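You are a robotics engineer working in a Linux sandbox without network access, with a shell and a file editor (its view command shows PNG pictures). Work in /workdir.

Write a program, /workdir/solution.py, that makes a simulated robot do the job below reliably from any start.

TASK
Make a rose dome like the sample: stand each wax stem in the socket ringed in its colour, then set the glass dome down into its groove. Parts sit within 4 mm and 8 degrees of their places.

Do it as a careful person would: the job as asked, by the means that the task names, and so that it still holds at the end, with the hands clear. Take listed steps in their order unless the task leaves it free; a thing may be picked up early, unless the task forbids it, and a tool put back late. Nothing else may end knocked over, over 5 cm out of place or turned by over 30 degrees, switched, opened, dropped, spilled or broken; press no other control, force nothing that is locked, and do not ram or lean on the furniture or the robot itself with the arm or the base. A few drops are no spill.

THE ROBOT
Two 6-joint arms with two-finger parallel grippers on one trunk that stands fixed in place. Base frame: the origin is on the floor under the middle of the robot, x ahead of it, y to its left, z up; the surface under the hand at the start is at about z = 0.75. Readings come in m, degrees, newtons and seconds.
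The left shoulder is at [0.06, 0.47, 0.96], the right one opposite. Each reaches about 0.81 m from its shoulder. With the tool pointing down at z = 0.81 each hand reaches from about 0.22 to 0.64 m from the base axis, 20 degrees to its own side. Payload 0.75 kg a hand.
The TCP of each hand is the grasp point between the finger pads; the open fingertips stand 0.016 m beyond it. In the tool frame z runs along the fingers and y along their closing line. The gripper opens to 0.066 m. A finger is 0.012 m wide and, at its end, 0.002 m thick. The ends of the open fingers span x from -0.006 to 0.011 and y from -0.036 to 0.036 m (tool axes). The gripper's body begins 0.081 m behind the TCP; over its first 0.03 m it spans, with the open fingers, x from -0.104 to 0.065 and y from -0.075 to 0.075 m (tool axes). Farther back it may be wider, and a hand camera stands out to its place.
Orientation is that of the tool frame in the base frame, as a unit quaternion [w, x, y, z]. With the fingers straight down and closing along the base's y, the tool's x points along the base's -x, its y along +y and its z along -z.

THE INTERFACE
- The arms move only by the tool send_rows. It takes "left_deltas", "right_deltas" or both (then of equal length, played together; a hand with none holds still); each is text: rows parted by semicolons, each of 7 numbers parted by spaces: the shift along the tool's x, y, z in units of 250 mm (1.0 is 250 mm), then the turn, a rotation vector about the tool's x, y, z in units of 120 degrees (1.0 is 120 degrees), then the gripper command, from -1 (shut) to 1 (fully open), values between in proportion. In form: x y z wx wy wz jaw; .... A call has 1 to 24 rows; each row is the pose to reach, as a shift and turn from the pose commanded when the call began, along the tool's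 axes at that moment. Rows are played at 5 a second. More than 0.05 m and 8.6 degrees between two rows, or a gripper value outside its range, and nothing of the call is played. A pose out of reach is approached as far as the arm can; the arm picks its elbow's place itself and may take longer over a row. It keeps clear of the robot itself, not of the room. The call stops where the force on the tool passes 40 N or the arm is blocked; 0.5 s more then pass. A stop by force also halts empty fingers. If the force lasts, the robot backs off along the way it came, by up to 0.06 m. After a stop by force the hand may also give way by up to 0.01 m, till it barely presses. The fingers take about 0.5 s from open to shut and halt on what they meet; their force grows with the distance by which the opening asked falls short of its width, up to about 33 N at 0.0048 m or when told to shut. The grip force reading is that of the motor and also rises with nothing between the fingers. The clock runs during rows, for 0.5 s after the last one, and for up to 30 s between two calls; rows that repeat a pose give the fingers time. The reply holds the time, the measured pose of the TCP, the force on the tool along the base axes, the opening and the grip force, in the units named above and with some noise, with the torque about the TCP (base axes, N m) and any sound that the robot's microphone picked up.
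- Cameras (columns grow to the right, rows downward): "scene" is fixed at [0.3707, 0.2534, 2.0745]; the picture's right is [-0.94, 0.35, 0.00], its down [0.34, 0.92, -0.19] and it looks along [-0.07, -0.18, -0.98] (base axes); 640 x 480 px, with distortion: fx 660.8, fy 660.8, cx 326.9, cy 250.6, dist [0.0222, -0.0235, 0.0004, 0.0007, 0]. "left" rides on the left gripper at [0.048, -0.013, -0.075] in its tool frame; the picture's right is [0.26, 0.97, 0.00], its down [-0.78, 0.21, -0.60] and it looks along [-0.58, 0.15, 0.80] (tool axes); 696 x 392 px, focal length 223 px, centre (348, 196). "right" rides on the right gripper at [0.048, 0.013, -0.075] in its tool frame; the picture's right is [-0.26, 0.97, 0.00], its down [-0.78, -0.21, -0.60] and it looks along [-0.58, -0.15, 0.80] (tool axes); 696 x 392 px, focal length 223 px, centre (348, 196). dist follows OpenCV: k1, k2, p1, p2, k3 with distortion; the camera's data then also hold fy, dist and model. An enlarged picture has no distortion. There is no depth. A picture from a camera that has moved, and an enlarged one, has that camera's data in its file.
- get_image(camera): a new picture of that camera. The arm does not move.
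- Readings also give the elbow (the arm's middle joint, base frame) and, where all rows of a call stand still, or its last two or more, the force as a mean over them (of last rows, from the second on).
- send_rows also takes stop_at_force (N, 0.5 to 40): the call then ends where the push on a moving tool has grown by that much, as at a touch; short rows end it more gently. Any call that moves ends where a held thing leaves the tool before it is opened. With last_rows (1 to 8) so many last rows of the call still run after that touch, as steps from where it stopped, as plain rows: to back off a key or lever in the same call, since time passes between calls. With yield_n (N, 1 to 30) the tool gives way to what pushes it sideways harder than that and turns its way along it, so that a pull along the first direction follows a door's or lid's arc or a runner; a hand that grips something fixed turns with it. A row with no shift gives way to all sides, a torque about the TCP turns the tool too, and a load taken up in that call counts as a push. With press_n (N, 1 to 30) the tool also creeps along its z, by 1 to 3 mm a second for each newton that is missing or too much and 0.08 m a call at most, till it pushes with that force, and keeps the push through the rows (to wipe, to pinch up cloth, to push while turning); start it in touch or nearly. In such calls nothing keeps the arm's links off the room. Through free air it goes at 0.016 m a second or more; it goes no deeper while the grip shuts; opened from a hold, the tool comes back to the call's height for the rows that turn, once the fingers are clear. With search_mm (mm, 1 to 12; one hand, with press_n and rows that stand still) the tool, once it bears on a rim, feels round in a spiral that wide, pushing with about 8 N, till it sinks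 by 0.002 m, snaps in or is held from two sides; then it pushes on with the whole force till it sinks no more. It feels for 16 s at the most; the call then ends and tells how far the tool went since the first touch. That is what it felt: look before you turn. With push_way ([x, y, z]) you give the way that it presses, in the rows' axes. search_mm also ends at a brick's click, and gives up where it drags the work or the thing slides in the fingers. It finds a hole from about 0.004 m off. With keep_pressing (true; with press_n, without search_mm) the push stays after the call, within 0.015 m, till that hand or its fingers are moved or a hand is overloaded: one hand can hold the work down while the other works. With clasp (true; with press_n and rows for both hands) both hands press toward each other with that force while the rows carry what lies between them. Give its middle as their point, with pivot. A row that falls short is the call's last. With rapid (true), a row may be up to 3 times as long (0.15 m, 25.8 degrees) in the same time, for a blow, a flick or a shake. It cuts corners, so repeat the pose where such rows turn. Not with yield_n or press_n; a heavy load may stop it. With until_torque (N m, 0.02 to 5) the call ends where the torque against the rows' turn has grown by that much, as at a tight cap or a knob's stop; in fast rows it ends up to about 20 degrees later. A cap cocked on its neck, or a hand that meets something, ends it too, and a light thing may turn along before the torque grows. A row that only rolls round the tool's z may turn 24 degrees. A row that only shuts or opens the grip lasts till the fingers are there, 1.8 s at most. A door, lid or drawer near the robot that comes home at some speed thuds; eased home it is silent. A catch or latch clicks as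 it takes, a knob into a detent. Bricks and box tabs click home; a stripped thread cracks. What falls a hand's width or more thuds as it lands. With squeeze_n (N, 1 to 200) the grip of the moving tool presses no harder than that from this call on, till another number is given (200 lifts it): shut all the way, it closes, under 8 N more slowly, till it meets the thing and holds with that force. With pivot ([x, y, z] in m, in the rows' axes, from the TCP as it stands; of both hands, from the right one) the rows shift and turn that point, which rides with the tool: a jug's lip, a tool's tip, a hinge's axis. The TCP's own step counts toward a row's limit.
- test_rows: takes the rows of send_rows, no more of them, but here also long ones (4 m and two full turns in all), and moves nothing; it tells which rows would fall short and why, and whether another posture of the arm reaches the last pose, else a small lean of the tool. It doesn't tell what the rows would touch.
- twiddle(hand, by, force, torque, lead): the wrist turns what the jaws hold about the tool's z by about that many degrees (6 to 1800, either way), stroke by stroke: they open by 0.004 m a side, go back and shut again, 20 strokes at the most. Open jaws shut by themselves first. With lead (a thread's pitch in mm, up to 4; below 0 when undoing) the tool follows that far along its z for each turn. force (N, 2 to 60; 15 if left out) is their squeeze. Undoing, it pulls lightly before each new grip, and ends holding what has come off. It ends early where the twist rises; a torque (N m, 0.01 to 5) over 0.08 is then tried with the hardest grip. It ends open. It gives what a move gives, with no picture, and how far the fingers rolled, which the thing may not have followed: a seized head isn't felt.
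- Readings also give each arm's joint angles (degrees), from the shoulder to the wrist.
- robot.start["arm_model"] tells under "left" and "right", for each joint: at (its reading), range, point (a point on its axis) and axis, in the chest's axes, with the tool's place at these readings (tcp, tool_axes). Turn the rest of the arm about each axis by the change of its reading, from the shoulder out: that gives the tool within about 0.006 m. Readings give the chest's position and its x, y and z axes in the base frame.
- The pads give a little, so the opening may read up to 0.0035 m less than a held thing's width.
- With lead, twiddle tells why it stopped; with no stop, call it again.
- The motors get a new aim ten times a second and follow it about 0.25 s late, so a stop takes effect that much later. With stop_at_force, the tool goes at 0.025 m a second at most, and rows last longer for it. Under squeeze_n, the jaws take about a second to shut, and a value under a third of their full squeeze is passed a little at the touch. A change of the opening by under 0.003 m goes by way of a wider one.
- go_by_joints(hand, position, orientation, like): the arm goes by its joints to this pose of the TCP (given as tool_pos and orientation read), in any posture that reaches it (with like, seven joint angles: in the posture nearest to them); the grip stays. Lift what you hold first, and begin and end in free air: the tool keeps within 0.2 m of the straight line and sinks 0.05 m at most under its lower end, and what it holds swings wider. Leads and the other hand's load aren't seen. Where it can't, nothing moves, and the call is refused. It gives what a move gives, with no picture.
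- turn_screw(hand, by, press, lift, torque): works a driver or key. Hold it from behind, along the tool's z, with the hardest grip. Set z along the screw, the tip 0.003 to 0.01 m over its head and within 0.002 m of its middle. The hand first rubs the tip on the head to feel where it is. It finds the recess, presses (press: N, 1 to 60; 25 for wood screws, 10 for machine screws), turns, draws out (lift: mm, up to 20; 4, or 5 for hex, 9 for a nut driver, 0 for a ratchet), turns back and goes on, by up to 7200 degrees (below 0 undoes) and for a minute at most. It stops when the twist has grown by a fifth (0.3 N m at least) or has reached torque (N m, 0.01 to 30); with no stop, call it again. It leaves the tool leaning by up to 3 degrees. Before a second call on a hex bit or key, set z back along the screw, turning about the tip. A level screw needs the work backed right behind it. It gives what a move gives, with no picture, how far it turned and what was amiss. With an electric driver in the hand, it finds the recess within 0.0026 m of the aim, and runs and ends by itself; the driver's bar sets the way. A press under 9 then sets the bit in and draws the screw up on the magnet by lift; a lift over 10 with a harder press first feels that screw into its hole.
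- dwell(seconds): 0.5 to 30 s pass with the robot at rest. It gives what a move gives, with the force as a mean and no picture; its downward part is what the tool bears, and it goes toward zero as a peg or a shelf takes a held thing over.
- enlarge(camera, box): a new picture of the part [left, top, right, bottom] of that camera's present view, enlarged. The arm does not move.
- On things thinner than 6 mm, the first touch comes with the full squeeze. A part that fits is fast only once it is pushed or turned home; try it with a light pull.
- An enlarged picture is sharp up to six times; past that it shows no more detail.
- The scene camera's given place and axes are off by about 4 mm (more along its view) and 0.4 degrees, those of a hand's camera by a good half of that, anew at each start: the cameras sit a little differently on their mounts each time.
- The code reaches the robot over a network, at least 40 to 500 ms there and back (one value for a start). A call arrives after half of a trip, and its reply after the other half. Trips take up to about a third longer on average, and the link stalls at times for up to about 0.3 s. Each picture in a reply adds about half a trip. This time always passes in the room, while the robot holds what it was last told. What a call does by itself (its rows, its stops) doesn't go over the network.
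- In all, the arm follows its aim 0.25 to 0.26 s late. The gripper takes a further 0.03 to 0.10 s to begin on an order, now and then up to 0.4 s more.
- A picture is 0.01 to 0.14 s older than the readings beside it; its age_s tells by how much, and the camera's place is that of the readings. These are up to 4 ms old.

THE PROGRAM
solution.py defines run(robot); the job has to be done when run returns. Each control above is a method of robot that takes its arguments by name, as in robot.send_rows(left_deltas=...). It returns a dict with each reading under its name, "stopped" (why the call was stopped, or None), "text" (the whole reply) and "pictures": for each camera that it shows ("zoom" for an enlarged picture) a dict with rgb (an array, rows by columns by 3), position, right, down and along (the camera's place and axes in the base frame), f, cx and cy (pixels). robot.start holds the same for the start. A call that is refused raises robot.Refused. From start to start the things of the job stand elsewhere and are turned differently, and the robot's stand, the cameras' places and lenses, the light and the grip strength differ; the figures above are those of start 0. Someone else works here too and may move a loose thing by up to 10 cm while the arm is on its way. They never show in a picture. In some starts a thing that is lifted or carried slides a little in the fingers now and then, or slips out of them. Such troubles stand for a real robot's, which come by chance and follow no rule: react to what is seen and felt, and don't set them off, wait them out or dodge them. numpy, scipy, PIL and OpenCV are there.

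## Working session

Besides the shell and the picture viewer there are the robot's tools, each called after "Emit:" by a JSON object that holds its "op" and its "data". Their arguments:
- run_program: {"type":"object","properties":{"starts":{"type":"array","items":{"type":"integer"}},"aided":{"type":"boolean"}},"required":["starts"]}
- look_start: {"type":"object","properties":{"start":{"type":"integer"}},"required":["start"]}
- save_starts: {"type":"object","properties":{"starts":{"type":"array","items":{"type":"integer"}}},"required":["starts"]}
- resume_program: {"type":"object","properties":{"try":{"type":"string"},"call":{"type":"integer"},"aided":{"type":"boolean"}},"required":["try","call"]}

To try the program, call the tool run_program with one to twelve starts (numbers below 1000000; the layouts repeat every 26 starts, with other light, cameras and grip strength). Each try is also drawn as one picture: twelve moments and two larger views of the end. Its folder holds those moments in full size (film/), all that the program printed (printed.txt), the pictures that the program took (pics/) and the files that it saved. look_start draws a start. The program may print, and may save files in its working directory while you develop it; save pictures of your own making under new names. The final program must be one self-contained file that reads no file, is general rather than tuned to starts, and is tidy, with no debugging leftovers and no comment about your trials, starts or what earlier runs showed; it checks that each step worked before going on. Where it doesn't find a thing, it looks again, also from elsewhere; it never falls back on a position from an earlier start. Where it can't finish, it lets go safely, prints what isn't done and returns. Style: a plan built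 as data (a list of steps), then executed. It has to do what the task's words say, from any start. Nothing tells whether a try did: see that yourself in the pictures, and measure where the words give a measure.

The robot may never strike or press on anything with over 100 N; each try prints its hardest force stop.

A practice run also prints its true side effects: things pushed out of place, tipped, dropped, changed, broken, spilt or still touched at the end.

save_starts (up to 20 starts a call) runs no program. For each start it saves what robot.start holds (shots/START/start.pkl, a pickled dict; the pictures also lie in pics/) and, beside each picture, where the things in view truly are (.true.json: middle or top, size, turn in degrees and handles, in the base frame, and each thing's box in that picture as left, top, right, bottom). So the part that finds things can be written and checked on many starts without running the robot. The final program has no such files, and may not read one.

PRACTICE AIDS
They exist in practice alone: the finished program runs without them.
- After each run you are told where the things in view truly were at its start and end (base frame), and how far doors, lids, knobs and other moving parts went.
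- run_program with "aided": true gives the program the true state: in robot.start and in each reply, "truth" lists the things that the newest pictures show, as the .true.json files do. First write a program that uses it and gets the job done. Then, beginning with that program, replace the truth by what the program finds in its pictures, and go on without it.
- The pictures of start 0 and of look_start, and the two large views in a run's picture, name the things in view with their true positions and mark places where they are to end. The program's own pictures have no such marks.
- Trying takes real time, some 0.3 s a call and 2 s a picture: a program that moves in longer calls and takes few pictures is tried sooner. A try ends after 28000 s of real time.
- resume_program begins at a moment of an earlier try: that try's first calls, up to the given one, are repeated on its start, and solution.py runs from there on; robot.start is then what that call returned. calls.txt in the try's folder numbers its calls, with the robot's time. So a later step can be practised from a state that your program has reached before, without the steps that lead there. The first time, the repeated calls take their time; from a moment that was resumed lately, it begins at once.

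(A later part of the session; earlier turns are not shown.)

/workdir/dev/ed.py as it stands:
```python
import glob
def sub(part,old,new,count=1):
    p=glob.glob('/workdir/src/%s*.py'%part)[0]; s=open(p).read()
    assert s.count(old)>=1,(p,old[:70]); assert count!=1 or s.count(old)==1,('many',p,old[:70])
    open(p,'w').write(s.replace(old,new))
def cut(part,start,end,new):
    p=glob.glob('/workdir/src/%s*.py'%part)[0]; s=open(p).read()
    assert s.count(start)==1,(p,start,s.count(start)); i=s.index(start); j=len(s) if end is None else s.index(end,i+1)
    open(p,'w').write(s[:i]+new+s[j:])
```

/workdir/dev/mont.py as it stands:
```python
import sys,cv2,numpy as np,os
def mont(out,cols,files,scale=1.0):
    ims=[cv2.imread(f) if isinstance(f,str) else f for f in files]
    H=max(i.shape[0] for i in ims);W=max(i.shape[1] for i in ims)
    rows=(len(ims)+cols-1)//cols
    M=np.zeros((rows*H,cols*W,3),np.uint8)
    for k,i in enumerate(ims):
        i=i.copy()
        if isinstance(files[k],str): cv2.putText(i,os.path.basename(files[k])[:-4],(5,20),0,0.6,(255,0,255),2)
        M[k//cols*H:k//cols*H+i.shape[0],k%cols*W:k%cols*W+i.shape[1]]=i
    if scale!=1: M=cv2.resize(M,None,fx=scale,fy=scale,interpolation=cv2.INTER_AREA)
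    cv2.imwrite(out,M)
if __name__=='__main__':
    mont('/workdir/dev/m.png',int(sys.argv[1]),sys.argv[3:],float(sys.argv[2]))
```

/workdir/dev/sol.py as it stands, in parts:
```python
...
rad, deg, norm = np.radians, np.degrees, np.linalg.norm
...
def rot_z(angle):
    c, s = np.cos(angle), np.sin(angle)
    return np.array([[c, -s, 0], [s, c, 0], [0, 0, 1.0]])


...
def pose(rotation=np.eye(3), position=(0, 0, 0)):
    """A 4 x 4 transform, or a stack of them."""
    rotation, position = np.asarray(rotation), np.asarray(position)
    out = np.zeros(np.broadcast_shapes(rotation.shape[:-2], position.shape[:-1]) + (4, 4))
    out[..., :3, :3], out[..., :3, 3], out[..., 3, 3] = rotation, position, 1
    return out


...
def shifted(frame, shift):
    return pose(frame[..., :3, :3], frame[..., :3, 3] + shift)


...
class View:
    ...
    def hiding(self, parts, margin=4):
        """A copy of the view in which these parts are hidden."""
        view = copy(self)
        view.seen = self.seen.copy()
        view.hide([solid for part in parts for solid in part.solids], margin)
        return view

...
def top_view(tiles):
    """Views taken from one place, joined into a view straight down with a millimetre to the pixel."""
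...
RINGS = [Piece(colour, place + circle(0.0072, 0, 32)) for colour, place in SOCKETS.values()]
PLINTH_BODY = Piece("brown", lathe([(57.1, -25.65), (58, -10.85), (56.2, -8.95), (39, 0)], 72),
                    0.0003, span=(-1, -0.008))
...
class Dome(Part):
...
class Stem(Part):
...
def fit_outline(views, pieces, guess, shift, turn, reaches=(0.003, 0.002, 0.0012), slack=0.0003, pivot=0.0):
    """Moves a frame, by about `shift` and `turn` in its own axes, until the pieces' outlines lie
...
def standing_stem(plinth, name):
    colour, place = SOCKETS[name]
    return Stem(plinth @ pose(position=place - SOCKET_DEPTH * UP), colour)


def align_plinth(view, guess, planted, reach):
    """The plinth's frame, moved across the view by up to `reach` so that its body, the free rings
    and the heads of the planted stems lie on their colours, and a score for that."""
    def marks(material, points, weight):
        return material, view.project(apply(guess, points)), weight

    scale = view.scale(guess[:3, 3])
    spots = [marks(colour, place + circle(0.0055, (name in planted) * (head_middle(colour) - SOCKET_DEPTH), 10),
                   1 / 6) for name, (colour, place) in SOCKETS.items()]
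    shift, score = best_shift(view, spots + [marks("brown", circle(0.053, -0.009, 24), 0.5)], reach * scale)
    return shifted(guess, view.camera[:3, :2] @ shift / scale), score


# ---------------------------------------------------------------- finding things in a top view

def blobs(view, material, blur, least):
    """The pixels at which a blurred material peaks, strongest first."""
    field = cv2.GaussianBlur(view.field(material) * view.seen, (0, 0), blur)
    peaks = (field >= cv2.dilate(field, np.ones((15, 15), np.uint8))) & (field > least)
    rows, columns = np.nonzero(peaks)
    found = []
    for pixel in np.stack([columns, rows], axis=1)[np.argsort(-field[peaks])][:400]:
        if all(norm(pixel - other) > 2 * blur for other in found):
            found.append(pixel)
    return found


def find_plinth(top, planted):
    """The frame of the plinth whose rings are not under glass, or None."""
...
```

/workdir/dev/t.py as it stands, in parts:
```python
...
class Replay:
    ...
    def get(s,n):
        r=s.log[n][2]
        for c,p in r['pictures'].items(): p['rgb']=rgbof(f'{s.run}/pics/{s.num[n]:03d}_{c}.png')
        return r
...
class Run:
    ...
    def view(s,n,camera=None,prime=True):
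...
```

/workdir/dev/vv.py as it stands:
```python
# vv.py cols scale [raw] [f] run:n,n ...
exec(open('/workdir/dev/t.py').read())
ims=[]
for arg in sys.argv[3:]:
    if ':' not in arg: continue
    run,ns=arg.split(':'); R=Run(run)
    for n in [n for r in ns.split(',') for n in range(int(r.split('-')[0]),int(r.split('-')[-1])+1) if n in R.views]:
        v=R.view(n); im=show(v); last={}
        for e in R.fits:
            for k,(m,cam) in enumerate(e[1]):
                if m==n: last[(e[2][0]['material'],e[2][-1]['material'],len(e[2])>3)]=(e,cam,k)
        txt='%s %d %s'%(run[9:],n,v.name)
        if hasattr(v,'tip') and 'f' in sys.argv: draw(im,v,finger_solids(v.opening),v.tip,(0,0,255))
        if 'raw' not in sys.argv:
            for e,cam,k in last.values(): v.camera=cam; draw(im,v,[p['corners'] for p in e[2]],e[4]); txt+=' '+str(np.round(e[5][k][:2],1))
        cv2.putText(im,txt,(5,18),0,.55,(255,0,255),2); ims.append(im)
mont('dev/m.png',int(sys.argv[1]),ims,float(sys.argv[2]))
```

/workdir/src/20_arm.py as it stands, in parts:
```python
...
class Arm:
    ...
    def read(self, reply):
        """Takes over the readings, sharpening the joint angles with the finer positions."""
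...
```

```bash
cd /workdir; grep -n "INSPECT" runs/017_start13/trace.txt; awk '/INSPECT/{f=1} f' runs/017_start13/trace.txt | cut -c1-170 | head -64
```

```text
220:[689 1015] INSPECT
[689 1015] INSPECT
[704 1033] survey [399.2 -22.1] dome [ 513.5 -236.8] []
[708 1040]     plinth left [0.8 0.9 0.6] 0.3 [0.  0.6 0.  1.  1.  0.  0.9]
[714 1047]     plinth left [ 1.   0.5 -0.5] 0.0 [0.  0.1 0.  0.1 0.6 0.  0.9]
[722 1058]     plinth right [0.3 0.6 0.7] 0.4 [0.  0.  1.  0.6 1.  1.  1. ]
[727 1064]     plinth right [ 0.  -0.4  0.5] -0.1 [0.5 1.  0.9 0.  1.  1.  1. ]
[729 1065]    measure pink stem d [ 0.1 -0.6  0.5] 2.1 z 10.5 [0.7 0.7 1.  0.9 0.2 0.8 0.5 0.6]
[729 1065]   seat pink stem 0.4
[729 1065]    measure yellow stem d [-0.6 -0.9 -1.3] 1.1 z 8.7 [0.3 0.4 0.3 0.9 0.1 1.  0.3 0. ]
[729 1065]   seat yellow stem -1.3
[729 1065]    measure green stem d [ 0.5 -0.1 -0.2] 0.3 z 9.8 [0.1 0.7 0.2 0.9 0.  0.  0.  0.9]
[729 1065]   seat green stem -0.2
[729 1065]    measure red stem d [0.8 1.3 2.5] 2.9 z 12.5 [0.1 0.4 0.9 0.6 0.3 0.6 0.4 0.6]
[729 1065]   seat red stem 2.4
[729 1065]    measure green stem d [-2.4  1.1  2.6] 5.9 z 12.6 [0.  0.2 0.1 0.  0.3 0.5 0.1 0. ]
[729 1065]   seat green stem 2.4
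[729 1065]    measure green stem d [-0.1  1.8 -0.7] 2.2 z 9.3 [0.  0.8 0.  0.  0.  0.6 0.1 0.7]
[729 1065]   seat green stem -0.7
[729 1065] COVER
[739 1077] survey [399.2 -22.1] dome [ 513.4 -236.8] []
[748 1091]    measure dome d [-2.6  1.7  1.1] 0.2 z 1.1 [0.8 0.6 0.9 0.4]
[748 1091]  pick dome direct right cost 0.00 open 66 lean -25 place 150.8 bite 9.6 y -0.0 roll 0 q [  36   13   95  -21   53 -135]
[753 1098]       glide [-1.3  0.  -1.7] 
[754 1099]       settle [-0.3  0.2 -1. ] 
[755 1101]       glide [-0.1  0.9  0.9] 
[759 1108]       glide [-0.9 -1.3 -5.6] 
[759 1108]   held lean -25 place 151.6 bite 10.7 y -0.0 0.023
[760 1112]       glide [ 0.4 -0.8 -2.6] foot [ -0.6  -1.9 111.5] tilt [0.5 0.4]
[765 1123]     plinth left [ 0.9  0.3 -0.3] 1.0 [0.9 0.1 0.  0.1 0.  0.5 1. ]
[769 1126]   setback: the plinth is not where it was seen
[771 1127]    measure dome d [-0.3 -2.3 -1. ] 0.9 z 137.3 [0.7 0.  1.  0.9]
[771 1127]   sighted lean -25 place 153.2 bite 11.3 y -0.0 foot [ -1.5  -3.9 109.3] tilt [0.4 1.3]
[772 1129]       glide [-0.5  1.  -2.3] foot [ -1.    0.  105.7] tilt [0.2 0.4]
[774 1132]       settle [ 1.1 -0.2  0.3] foot [  1.2   0.5 108.3] tilt [-0.1 -0.3]
[777 1134]     plinth left [0.1 0.5 0.3] -0.6 [0.5 0.5 0.  1.  0.  1.  1. ]
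[781 1137]   setback: the plinth is not where it was seen
[783 1139]    measure dome d [0.2 0.3 0.1] 0.1 z 139.8 [0.7 0.  1.  1. ]
[783 1139]   sighted lean -25 place 153.2 bite 11.3 y -0.0 foot [  2.3   1.3 111.8] tilt [-0.3 -0.7]
[784 1142]       glide [-0.2 -0.4 -3. ] foot [-1.  -0.4 57. ] tilt [0.3 0. ]
[786 1145]       settle [ 0.4  0.6 -1.2] foot [ 0.8  0.7 58.8] tilt [-0.2 -0. ]
[789 1147]     plinth left [ 0.2 -0.1  0.1] -0.1 [0.6 0.6 0.4 1.  0.  1.  1. ]
[793 1150]   setback: the plinth is not where it was seen
[795 1152]    measure dome d [-0.2  0.8  0.4] 0.4 z 88.6 [0.8 0.  1.  1. ]
[795 1152]   sighted lean -25 place 153.1 bite 11.6 y 0.2 foot [ 0.3  2.  60.6] tilt [-0.2 -0.6]
[796 1155]       glide [-0.6  0.4 -1.1] foot [-0.4  0.9  2.9] tilt [-0.1 -0.2]
[796 1155]       settle [-0.6  0.4 -1.1] foot [-0.4  0.9  2.9] tilt [-0.1 -0.2]
[799 1157]     plinth left [0.1 0.1 0.1] -0.6 [0.  0.  0.  0.9 0.6 0.9 0.8]
[803 1160]   setback: the plinth is not where it was seen
[805 1162]    measure dome d [ 4.8 12.1  0.8] 7.8 z 29.1 [0.7 0.  1.  0.1]
[805 1162]   sighted lean -22 place 160.0 bite 18.6 y 8.4 foot [ 3.8 11.4  1.1] tilt [-2.7 -7.2]
[806 1165]       glide [0.1 2.2 8.2] foot [  2.8   4.9 -13. ] tilt [-1.1 -1.1]
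[810 1171]       glide [ 0.8 -1.4 -1.6] 
[817 1179]   setback: the plinth is not where it was seen
[817 1179] RECOVER
[823 1187] COVER
[829 1190] survey [400.5 -21.4] dome [403.5 -24.1] []
[836 1204]    measure dome d [-1.9  0.3  0.4] 1.6 z 10.4 [0.8 0.6 0.7 0.4]
[836 1204]  pick dome direct right cost 0.01 open 66 lean -24 place 160.4 bite 20.2 y 2.4 roll 0 q [  62   25   75  -23   64 -126]
[844 1217]       glide [-1.1 -0.2 -0.8] 
[844 1217]       settle [-1.1 -0.2 -0.8] 
[845 1218]       glide [-1.6  0.6 -0.3] 
[849 1226]       glide [-0.2 -0.4 -4. ] foot [  0.7  -4.  121.2] tilt [-1.1 -0.6]
[849 1226]   held lean -24 place 158.6 bite 19.2 y 2.3 0.0215
[850 1227]       glide [ 0.4 -0.5 -0.4] foot [  0.4  -1.  114.5] tilt [-1.  -0.9]
```

```bash
cd /workdir; cp -r src /tmp/src_bak2; cat > /tmp/e.py <<'EOF'
exec(open('/workdir/dev/ed.py').read())
cut('40','''    return shifted(guess, view.camera[:3, :2] @ shift / scale), score''',None,'''    return shifted(guess, view.camera[:3, :2] @ shift / scale), score


def fit_plinth(view, guess, planted, reach, tilt):
    """The plinth's frame in a view, within about `reach` and `tilt` of a guess, and the share of
    its rings and rim that bear it out."""
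    shift, turn = np.minimum(reach / 3, [0.01, 0.01, 0.002 + 0.1 * tilt]), np.array([tilt, tilt, 0.06])
    aligned, options = align_plinth(view, guess, planted, reach)[0], []
    for frame, first, reaches in [(guess, RINGS + [PLINTH_BODY], [0.002]), (guess, [PLINTH_BODY], [0.01, 0.005]),
                                  (aligned, RINGS, [0.005, 0.003]), (aligned, [PLINTH_BODY], [0.01, 0.005])]:
        clear = view.hiding([standing_stem(frame, name) for name in planted])
        frame = fit_outline([clear], first, frame, shift, turn, reaches, 0).frame
        fit = fit_outline([clear], RINGS + [PLINTH_BODY], frame, shift, turn, (reaches[-1], 0.002, 0.0015, 0.001), 0)
        options.append((fit.frame, (fit.support[0, :-1].mean() + fit.support[0, -1]) / 2))
    return max(options, key=lambda option: option[1])
''')
EOF
python3 /tmp/e.py
cat > dev/a7.py <<'EOF'
exec(open('/workdir/dev/t.py').read())
import time
np.set_printoptions(precision=1)
rng=np.random.default_rng(0); bad=0; tot=0; T=0; S=[]
for run in sys.argv[1:]:
    R=Run(run); last={}; first=min(e[1] for e in R.notes if e[0]=='check')
    for e in R.fits:
        if len(e[2])==7 and R.views[e[1][0][0]][2]!='scene' and e[1][0][0]>first: last[e[1][0][0]]=e
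    checks=[e for e in R.notes if e[0]=='check']
    for n,e in last.items():
        b=[c for c in checks if c[1]<=n][-1][2]['bench']; g=b['plinth']; v=R.view(n); out=[]
        nx=[f for f in R.fits if len(f[2])==2 and f[2][0]['material']=='green' and n<f[1][-1][0]<=n+7]
        if nx and len(b['planted'])<6: v=v.hiding([Stem(nx[0][3],nx[0][2][1]['material'])])
        for k in range(2):
            gg=shifted(g,rng.normal(size=3)*[.005,.005,.001]*(k>0))@pose(rot_z(rad(1.5)*rng.normal()*(k>0)))
            t=time.time(); out.append(fit_plinth(v,gg,b['planted'],.015,0)); T+=time.time()-t
        P=np.array([1000*(f[0]-e[4])[:3,3] for f in out]); tot+=1; S.append((v.opening<.03,out[0][1]))
        if abs(P).max()>1.2 or min(f[1] for f in out)<.4:
            bad+=1; print(run,n,v.name,'own' if v.opening<.03 else '',*P,np.array([100*f[1] for f in out]).astype(int),'old',e[5][0],'from guess',1000*(out[0][0]-g)[:3,3])
print(bad,tot,T/tot/2); S=np.array(S)
for o in 0,1: print(o,100*np.percentile(S[S[:,0]==o,1],[0,5,25,50,100]))
EOF
(python3 dev/a7.py 017_start13 017_start0 > /tmp/o1 &  python3 dev/a7.py 017_start14 017_start22 >/tmp/o2; wait); cat /tmp/o1 /tmp/o2
```

```text
017_start13 168 left  [ 2.1 -1.5 -0.2] [ 2.1 -1.5 -0.2] [55 55] old [0.  0.  1.  0.9 1.  1.  0.3] from guess [ 0.5 -0.5 -0.3]
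017_start13 687 left  [-1.4  2.7  0.4] [-0.  0.  0.] [40 43] old [0.  0.4 0.4 1.  0.4 1.  0.5] from guess [-0.8  0.5  0.5]
017_start13 769 right own [ 0.  -0.  -0.2] [ 0.  -0.  -0.4] [22 22] old [0.  0.  0.  0.  0.  0.  0.4] from guess [ 0.5  0.  -1.9]
017_start13 781 right own [-0.  -0.1 -0.1] [-0.  0.  0.] [21 18] old [0.  0.  0.  0.  0.  0.  0.4] from guess [ 0.5 -0.1 -2.1]
017_start13 793 right own [-0.1 -0.4 -1.7] [-0.1 -0.5 -2.1] [17 17] old [0.  0.  0.  0.  0.  0.  0.4] from guess [ 1.1  7.3 -9.5]
017_start13 803 right own [ 8.2 22.6  0.8] [-10.6  -9.4   3.3] [9 4] old [0. 0. 0. 0. 0. 0. 0.] from guess [13.7 21.  -0.8]
017_start13 859 right own [ 0.  -0.  -0.1] [ 0.  -0.  -0.3] [21 24] old [0.  0.  0.  0.  0.  0.  0.4] from guess [-1.8 -5.4 -2.5]
017_start13 870 right own [-0.  0. -0.] [ 0.  -0.  -0.2] [20 25] old [0.  0.  0.  0.  0.  0.  0.4] from guess [-1.9 -5.3 -2.6]
017_start13 880 right own [-0.  -0.3 -0.9] [ 0.  -0.1 -0.4] [23 25] old [0.  0.  0.  0.  0.  0.  0.5] from guess [-4.5 -1.3 -9.4]
017_start13 890 right own [-0.3  2.4 -0.6] [1.9 2.2 6.3] [12 11] old [0.  0.  0.  0.  0.  0.  0.3] from guess [-1.4 22.6 -1.5]
017_start13 949 right own [-0.  -0.   0.1] [-0.  0. -0.] [22 22] old [0.  0.  0.  0.  0.  0.  0.4] from guess [ 0.4 -0.9 -2.6]
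017_start13 962 right own [ 0.   0.1 -0.4] [ 0.   0.  -0.1] [24 24] old [0.  0.  0.  0.  0.  0.  0.5] from guess [-0.4 -0.7 -2.2]
017_start13 975 right own [ 0.1  0.6 -3. ] [ 0.1  0.6 -3. ] [25 25] old [0.  0.  0.  0.  0.  0.  0.5] from guess [-0.3  0.6 -9.2]
017_start13 987 right own [-6.3  7.  -1.7] [  6.3 -16.9   2.4] [ 7 11] old [0.  0.  0.  0.  0.  0.  0.1] from guess [-16.6  12.8   0.2]
017_start0 288 left own [ 0.2 -0.6  0.3] [-4.5 -1.7  2.4] [35 36] old [0.  0.  0.  0.9 0.  0.  0.5] from guess [ 1.6  1.7 -1. ]
017_start0 298 left own [-1.8 -1.1  3.9] [-4.8  2.8  6.3] [0 0] old [0. 0. 0. 0. 0. 0. 0.] from guess [0. 0. 0.]
017_start0 460 left  [ 4.8 -6.5 -0.7] [ 0.1 -0.1 -0.1] [41 38] old [0.  0.  0.  0.5 0.2 0.6 0.5] from guess [ 1.8 -0.2 -0.5]
17 109 0.32266300315156987
0 [40.2 52.2 63.8 80.  96.7]
1 [ 0.   9.5 23.3 64.7 88. ]
017_start14 287 left own [ 0.4  0.4 -0.5] [ 1.2  0.1 -0.7] [55 53] old [0.  0.  0.  1.  0.  0.  0.8] from guess [-1.8  1.3  0.7]
017_start14 419 left own [-0.  0. -0.] [ 2.  -1.1 -0.3] [58 59] old [0.  0.3 1.  1.  1.  0.6 0.4] from guess [-1.7  1.   0.8]
017_start14 445 left  [ 5.2 -4.4 -0.6] [-0.4  0.3  0.2] [52 48] old [0.  0.  0.9 0.5 0.6 0.  0.5] from guess [ 1.3 -0.5  0.3]
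017_start22 155 left  [ 0. -0. -0.] [-0.5  1.6  0.6] [74 75] old [1.  1.  1.  1.  1.  1.  0.5] from guess [-0.3  0.6  0.1]
017_start22 252 left  [0.  0.1 0. ] [-1.1 -4.4 -0.6] [54 55] old [0.1 0.5 0.9 0.9 0.8 0.9 0.4] from guess [0.8 2.7 0.6]
017_start22 300 left own [-4.3 -0.8 -4.1] [-10.8 -10.5  -5.1] [0 0] old [0. 0. 0. 0. 0. 0. 0.] from guess [0. 0. 0.]
017_start22 310 left own [-1.4  1.1  4.3] [-3.4 -0.1  0.4] [0 0] old [0. 0. 0. 0. 0. 0. 0.] from guess [0. 0. 0.]
7 80 0.33292254358530043
0 [49.4 55.2 72.1 78.8 99.3]
1 [ 0.  16.5 58.1 70.5 84.4]
```

```bash
cd /workdir; python3 dev/vv.py 3 0.8 f 017_start13:168,687 017_start0:288,298,460 017_start22:252,300,155 017_start14:419
```

```text
(no output)
```

View /workdir/dev/m.png

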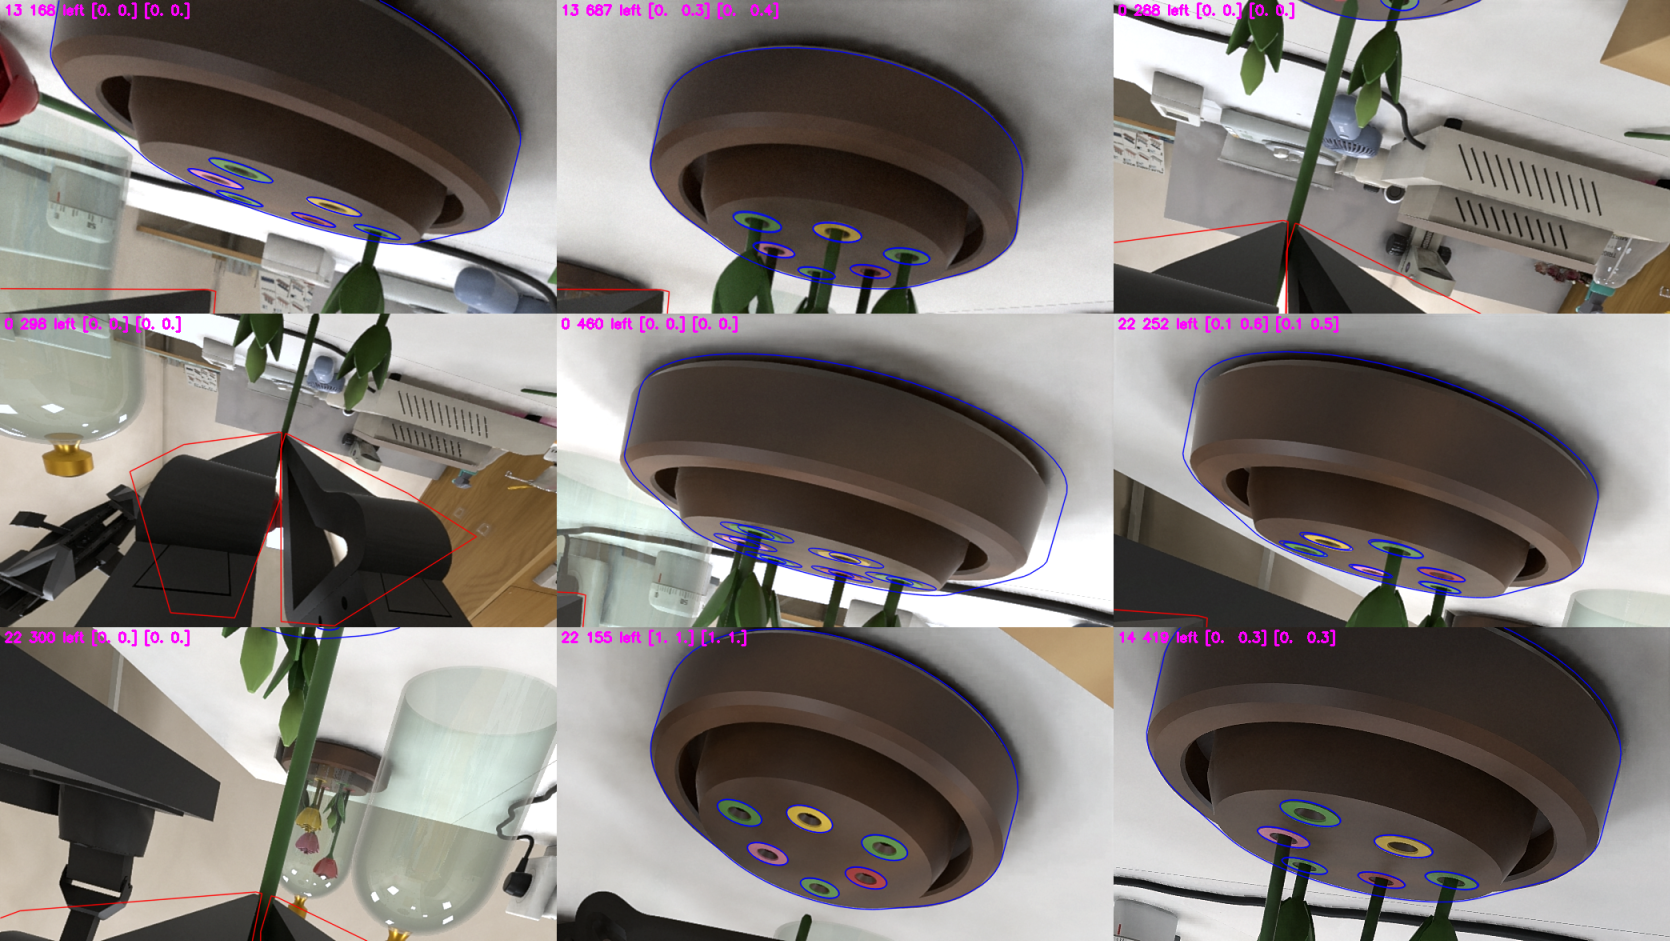

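```bash
cd /workdir; cat > dev/a8.py <<'EOF'
exec(open('/workdir/dev/t.py').read())
np.set_printoptions(precision=1)
for run in sys.argv[1:]:
    R=Run(run); ns=[n for n in R.views if R.views[n][2]=='scene']; checks=[e for e in R.notes if e[0]=='check']; first=None
    for k in range(0,len(ns),4):
        cs=[c for c in checks if c[1]<=ns[k]]
        if k and not cs: continue
        b=(cs or checks)[-1 if cs else 0][2]['bench']
        top=top_view([R.view(n) for n in ns[k:k+4]])
        p=find_plinth(top.hiding([Dome(f) for f in b['samples']]),b['planted'])
        tr=[t for n in ns[k:k+4] for t in R.log[n][2].get('truth') or [] if 'plinth' in t['name'] and 'sample' not in t['name']]
        if p is None or not tr: print(run,ns[k],p is None,len(tr)); continue
        t=tr[0]; pos=np.array(t.get('middle',t.get('top')))
        e=np.array([*(1000*(p[:2,3]-pos[:2])),(deg(np.arctan2(p[1,0],p[0,0]))-t['turn']+180)%360-180]); first=e if first is None else first
        print(run,ns[k],len(b['planted']),e-first)
EOF
(python3 dev/a8.py 017_start13 017_start0 > /tmp/o1 2>&1 &  python3 dev/a8.py 017_start14 017_start22 >/tmp/o2 2>&1; wait); paste /tmp/o1 /tmp/o2
```

```text
017_start13 7 False 0	017_start14 7 False 0
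017_start13 106 False 0	017_start14 104 False 0
017_start13 181 False 0	017_start14 173 False 0
017_start13 217 False 0	017_start14 245 False 0
017_start13 291 False 0	017_start14 315 False 0
017_start13 324 False 0	017_start14 385 False 0
017_start13 398 False 0	017_start14 458 False 0
017_start13 437 False 0	017_start14 530 False 0
017_start13 509 False 0	017_start14 607 False 0
017_start13 583 False 0	017_start14 623 False 0
017_start13 618 False 0	017_start14 645 False 0
017_start13 701 False 0	017_start22 7 False 0
017_start13 736 False 0	017_start22 106 False 0
017_start13 826 True 0	017_start22 191 False 0
017_start13 913 True 0	017_start22 264 False 0
017_start0 7 False 0	017_start22 336 False 0
017_start0 106 False 0	017_start22 371 False 0
017_start0 185 False 0	017_start22 444 False 0
017_start0 255 False 0	017_start22 513 False 0
017_start0 325 False 0	017_start22 584 False 0
017_start0 397 False 0	
017_start0 472 False 0	
017_start0 510 False 0	
017_start0 581 False 0	
017_start0 652 False 0	
```

```bash
cd /workdir; python3 - <<'EOF'
exec(open('/workdir/dev/t.py').read())
R=Run('017_start13')
print([ (n,len(e[2].get('truth') or [])) for n,e in enumerate(R.log) if e[2].get('truth')][:30])
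for t in R.log[7][2].get('truth') or R.log[0][2]['truth']: print(t)
EOF
```

```text
[(0, 15), (1, 14), (2, 9), (3, 8), (4, 8), (5, 8), (6, 8), (7, 8), (8, 8), (9, 8), (10, 8), (11, 13), (12, 13), (13, 13), (14, 13), (15, 13), (16, 13), (17, 13), (18, 13), (19, 11), (20, 11), (21, 11), (22, 10), (23, 15), (24, 15), (25, 15), (26, 11), (27, 11), (28, 11), (29, 14)]
{'name': 'yellow wax rose stem', 'centre': [0.26, -0.071, 0.759], 'size': [0.03, 0.03, 0.07], 'yaw': 101.0, 'tilt': 78, 'foot_top_z': [0.737, 0.781]}
{'name': 'pink wax rose stem', 'centre': [0.497, 0.298, 0.759], 'size': [0.03, 0.03, 0.092], 'yaw': 166.0, 'tilt': 81, 'foot_top_z': [0.737, 0.781]}
{'name': 'red wax rose stem', 'centre': [0.434, -0.125, 0.759], 'size': [0.03, 0.03, 0.114], 'yaw': -92.0, 'tilt': 83, 'foot_top_z': [0.737, 0.781]}
{'name': 'green leaf sprig', 'centre': [0.266, 0.11, 0.756], 'size': [0.021, 0.022, 0.062], 'yaw': 1.0, 'tilt': 80, 'foot_top_z': [0.736, 0.775]}
{'name': 'green leaf sprig', 'centre': [0.283, 0.035, 0.756], 'size': [0.021, 0.022, 0.062], 'yaw': -100.0, 'tilt': 80, 'foot_top_z': [0.736, 0.775]}
{'name': 'green leaf sprig', 'centre': [0.483, 0.074, 0.756], 'size': [0.021, 0.022, 0.062], 'yaw': -1.0, 'tilt': 78, 'foot_top_z': [0.739, 0.773]}
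{'name': 'glass dome', 'centre': [0.508, -0.234, 0.833], 'size': [0.094, 0.092, 0.167], 'yaw': 175.0, 'tilt': 0, 'foot_top_z': [0.75, 0.917]}
{'name': 'finished sample', 'centre': [0.389, -0.365, 0.838], 'size': [0.116, 0.118, 0.177], 'yaw': -90.0, 'tilt': 0, 'foot_top_z': [0.75, 0.927]}
```

```bash
cd /workdir; python3 - <<'EOF'
exec(open('/workdir/dev/t.py').read())
R=Run('017_start13')
for t in R.log[0][2]['truth']: print(t)
EOF
sed -i "s/        tr=\[t for n.*/        tr=1/; s/        if p is None or not tr.*/        if p is None: print(run,ns[k],None); continue/; s/        t=tr\[0\].*//; s/e=np.array(\[\*(1000\*(p\[:2,3\]-pos\[:2\])),(deg(np.arctan2(p\[1,0\],p\[0,0\]))-t\['turn'\]+180)%360-180\])/e=np.array([*(1000*p[:2,3]),deg(np.arctan2(p[1,0],p[0,0]))])/; s/print(run,ns\[k\],len(b\['planted'\]),e-first)/print(run,ns[k],len(b['planted']),e-first,'hands',1000*(b['plinth']-p)[:2,3],'%.1f'%deg(rotvec(b['plinth'][:3,:3]@p[:3,:3].T)[2]))/" dev/a8.py
(python3 dev/a8.py 017_start13 017_start0 > /tmp/o1 2>&1 &  python3 dev/a8.py 017_start14 017_start22 >/tmp/o2 2>&1; wait); paste /tmp/o1 /tmp/o2
```

```text
{'name': 'yellow wax rose stem', 'centre': [0.26, -0.071, 0.759], 'size': [0.03, 0.03, 0.07], 'yaw': 101.0, 'tilt': 78, 'foot_top_z': [0.737, 0.781]}
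{'name': 'pink wax rose stem', 'centre': [0.497, 0.298, 0.759], 'size': [0.03, 0.03, 0.092], 'yaw': 166.0, 'tilt': 81, 'foot_top_z': [0.737, 0.781]}
{'name': 'red wax rose stem', 'centre': [0.434, -0.125, 0.759], 'size': [0.03, 0.03, 0.114], 'yaw': -92.0, 'tilt': 83, 'foot_top_z': [0.737, 0.781]}
{'name': 'green leaf sprig', 'centre': [0.266, 0.11, 0.756], 'size': [0.021, 0.022, 0.062], 'yaw': 1.0, 'tilt': 80, 'foot_top_z': [0.736, 0.775]}
{'name': 'green leaf sprig', 'centre': [0.283, 0.035, 0.756], 'size': [0.021, 0.022, 0.062], 'yaw': -100.0, 'tilt': 80, 'foot_top_z': [0.736, 0.775]}
{'name': 'green leaf sprig', 'centre': [0.483, 0.074, 0.756], 'size': [0.021, 0.022, 0.062], 'yaw': -1.0, 'tilt': 78, 'foot_top_z': [0.739, 0.773]}
{'name': 'glass dome', 'centre': [0.508, -0.234, 0.833], 'size': [0.094, 0.092, 0.167], 'yaw': 175.0, 'tilt': 0, 'foot_top_z': [0.75, 0.917]}
{'name': 'finished sample', 'centre': [0.389, -0.365, 0.838], 'size': [0.116, 0.118, 0.177], 'yaw': -90.0, 'tilt': 0, 'foot_top_z': [0.75, 0.927]}
{'name': 'walnut plinth', 'centre': [0.395, -0.02, 0.764], 'size': [0.116, 0.116, 0.028], 'yaw': -90.0, 'tilt': 0, 'foot_top_z': [0.75, 0.778]}
{'name': 'drying block', 'centre': [0.36, 0.175, 0.762], 'size': [0.17, 0.11, 0.025], 'yaw': -90.0, 'tilt': 0, 'foot_top_z': [0.75, 0.775]}
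{'name': 'warming plate cord', 'centre': [0.599, -0.24, 0.757], 'corners': [[0.663, -0.558, 0.761], [0.634, 0.115, 0.78], [0.634, 0.115, 0.78], [0.624, -0.541, 0.763]], 'top_z': 0.782}
{'name': 'dial', 'centre': [0.7, -0.39, 0.798], 'moves': 'turns', 'axis': [0.0, 0.0, -1.0], 'pivot': [0.7, -0.39, 0.789], 'now': 0.0, 'shut_open': [0.0, 355.0]}
{'name': 'kitchen timer', 'centre': [0.7, -0.39, 0.767], 'size': [0.062, 0.062, 0.034], 'yaw': -90.0, 'tilt': 0, 'foot_top_z': [0.75, 0.784]}
{'name': 'warming plate plug', 'centre': [0.674, -0.558, 0.807], 'size': [0.035, 0.054, 0.045], 'yaw': -90.0, 'tilt': 90, 'foot_top_z': [0.78, 0.834]}
{'name': 'fan button', 'centre': [0.704, 0.041, 0.779], 'handles': [[0.704, 0.041, 0.78]], 'moves': 'slides', 'axis': [0.0, 0.0, -1.0], 'now': -0.0, 'shut_open': [0.0, 0.002]}
017_start13 7 0 [0. 0. 0.] hands [ 0. -0.] -0.1	017_start14 7 0 [0. 0. 0.] hands [ 0. -0.] 0.1
017_start13 106 0 [-0. -0. -0.] hands [ 0. -0.] -0.0	017_start14 104 0 [-0. -0. -0.] hands [ 0. -0.] 0.1
017_start13 181 1 [-0.2  0.4  0.3] hands [-0.5 -0.6] -0.1	017_start14 173 1 [-0.  -0.   0.1] hands [-0.2 -0.2] -0.0
017_start13 217 1 [-0.2  0.4  0.4] hands [-0.5 -0.6] -0.2	017_start14 245 2 [ 0.  -0.1 -0. ] hands [ 0.  -1.1] 0.2
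017_start13 291 2 [-0.2  0.3  0.3] hands [0.3 0.2] 0.3	017_start14 315 3 [-0.   0.  -0.1] hands [-0.5 -0.6] 0.3
017_start13 324 2 [-0.2  0.4  0.4] hands [0.3 0.2] 0.2	017_start14 385 4 [-0.1 -0.6 -0.9] hands [-0.  -0.5] 1.0
017_start13 398 3 [-0.3  0.5  0.4] hands [-0.6  0.8] -0.4	017_start14 458 5 [-0.2 -0.6 -1.1] hands [0.9 0.9] 0.8
017_start13 437 3 [-0.3  0.5  0.3] hands [-0.7  0.7] -0.3	017_start14 530 5 [-0.1 -0.6 -1.6] hands [0.7 0.3] 1.5
017_start13 509 4 [-0.7 -0.2  0.7] hands [0.5 0.2] 0.0	017_start14 607 6 [ 0.9 -2.9 -0.4] hands [ 0.2 -0.2] 1.4
017_start13 583 5 [-0.7 -0.2  0.5] hands [0.5 0.4] -0.1	017_start14 623 6 [ 0.9 -2.9 -1. ] hands [ 0.1 -0.3] 2.1
017_start13 618 5 [-0.7 -0.2  0.7] hands [0.5 0.4] -0.3	017_start14 645 6 [ 0.9 -2.9 -0.9] hands [ 0.1 -0.3] 2.0
017_start13 701 6 [ 0.3 -2.  -0.8] hands [-0.7 -0.1] 0.7	017_start22 7 0 [0. 0. 0.] hands [0. 0.] 0.0
017_start13 736 6 [ 0.3 -2.  -0.6] hands [-0.7 -0.1] 0.5	017_start22 106 0 [ 0. -0.  0.] hands [-0.  0.] -0.0
017_start13 826 None	017_start22 191 1 [-0.  0. -0.] hands [-0.5  1.4] -0.0
017_start13 913 None	017_start22 264 2 [ 0.   0.  -0.2] hands [-0.9  0.4] 0.0
017_start0 7 0 [0. 0. 0.] hands [-0.  0.] -0.0	017_start22 336 3 [-0.   0.1 -0.3] hands [-0.3  0.8] 0.5
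017_start0 106 0 [ 0.   0.1 -0. ] hands [-0.  -0.1] 0.0	017_start22 371 3 [-0.   0.1 -0.5] hands [-0.3  0.9] 0.6
017_start0 185 1 [-0.1  0.  -0.2] hands [-0.3 -0.5] 0.2	017_start22 444 4 [-0.   0.1 -0.5] hands [ 0.7 -0.8] 0.8
017_start0 255 2 [-0.1  0.  -0.2] hands [-0.5 -0.5] 0.6	017_start22 513 4 [-0.1  0.1 -0.4] hands [-1.2  0.7] 0.7
017_start0 325 3 [-0.5  0.1 -0.5] hands [ 0.3 -0.8] -0.0	017_start22 584 4 [-0.1  0.1 -0.4] hands [-0.2  1.2] 0.6
017_start0 397 4 [-0.9  0.4 -0.8] hands [-0.1 -0.3] 0.5	
017_start0 472 5 [-0.9  0.4 -0.9] hands [0.4 0.4] 0.4	
017_start0 510 5 [-0.9  0.4 -0.9] hands [0.4 0.5] 0.4	
017_start0 581 5 [-0.9  0.4 -1.1] hands [-0.1  0.3] 0.9	
017_start0 652 5 [-0.9  0.4 -1. ] hands [-0.7 -0.1] 0.8	
```

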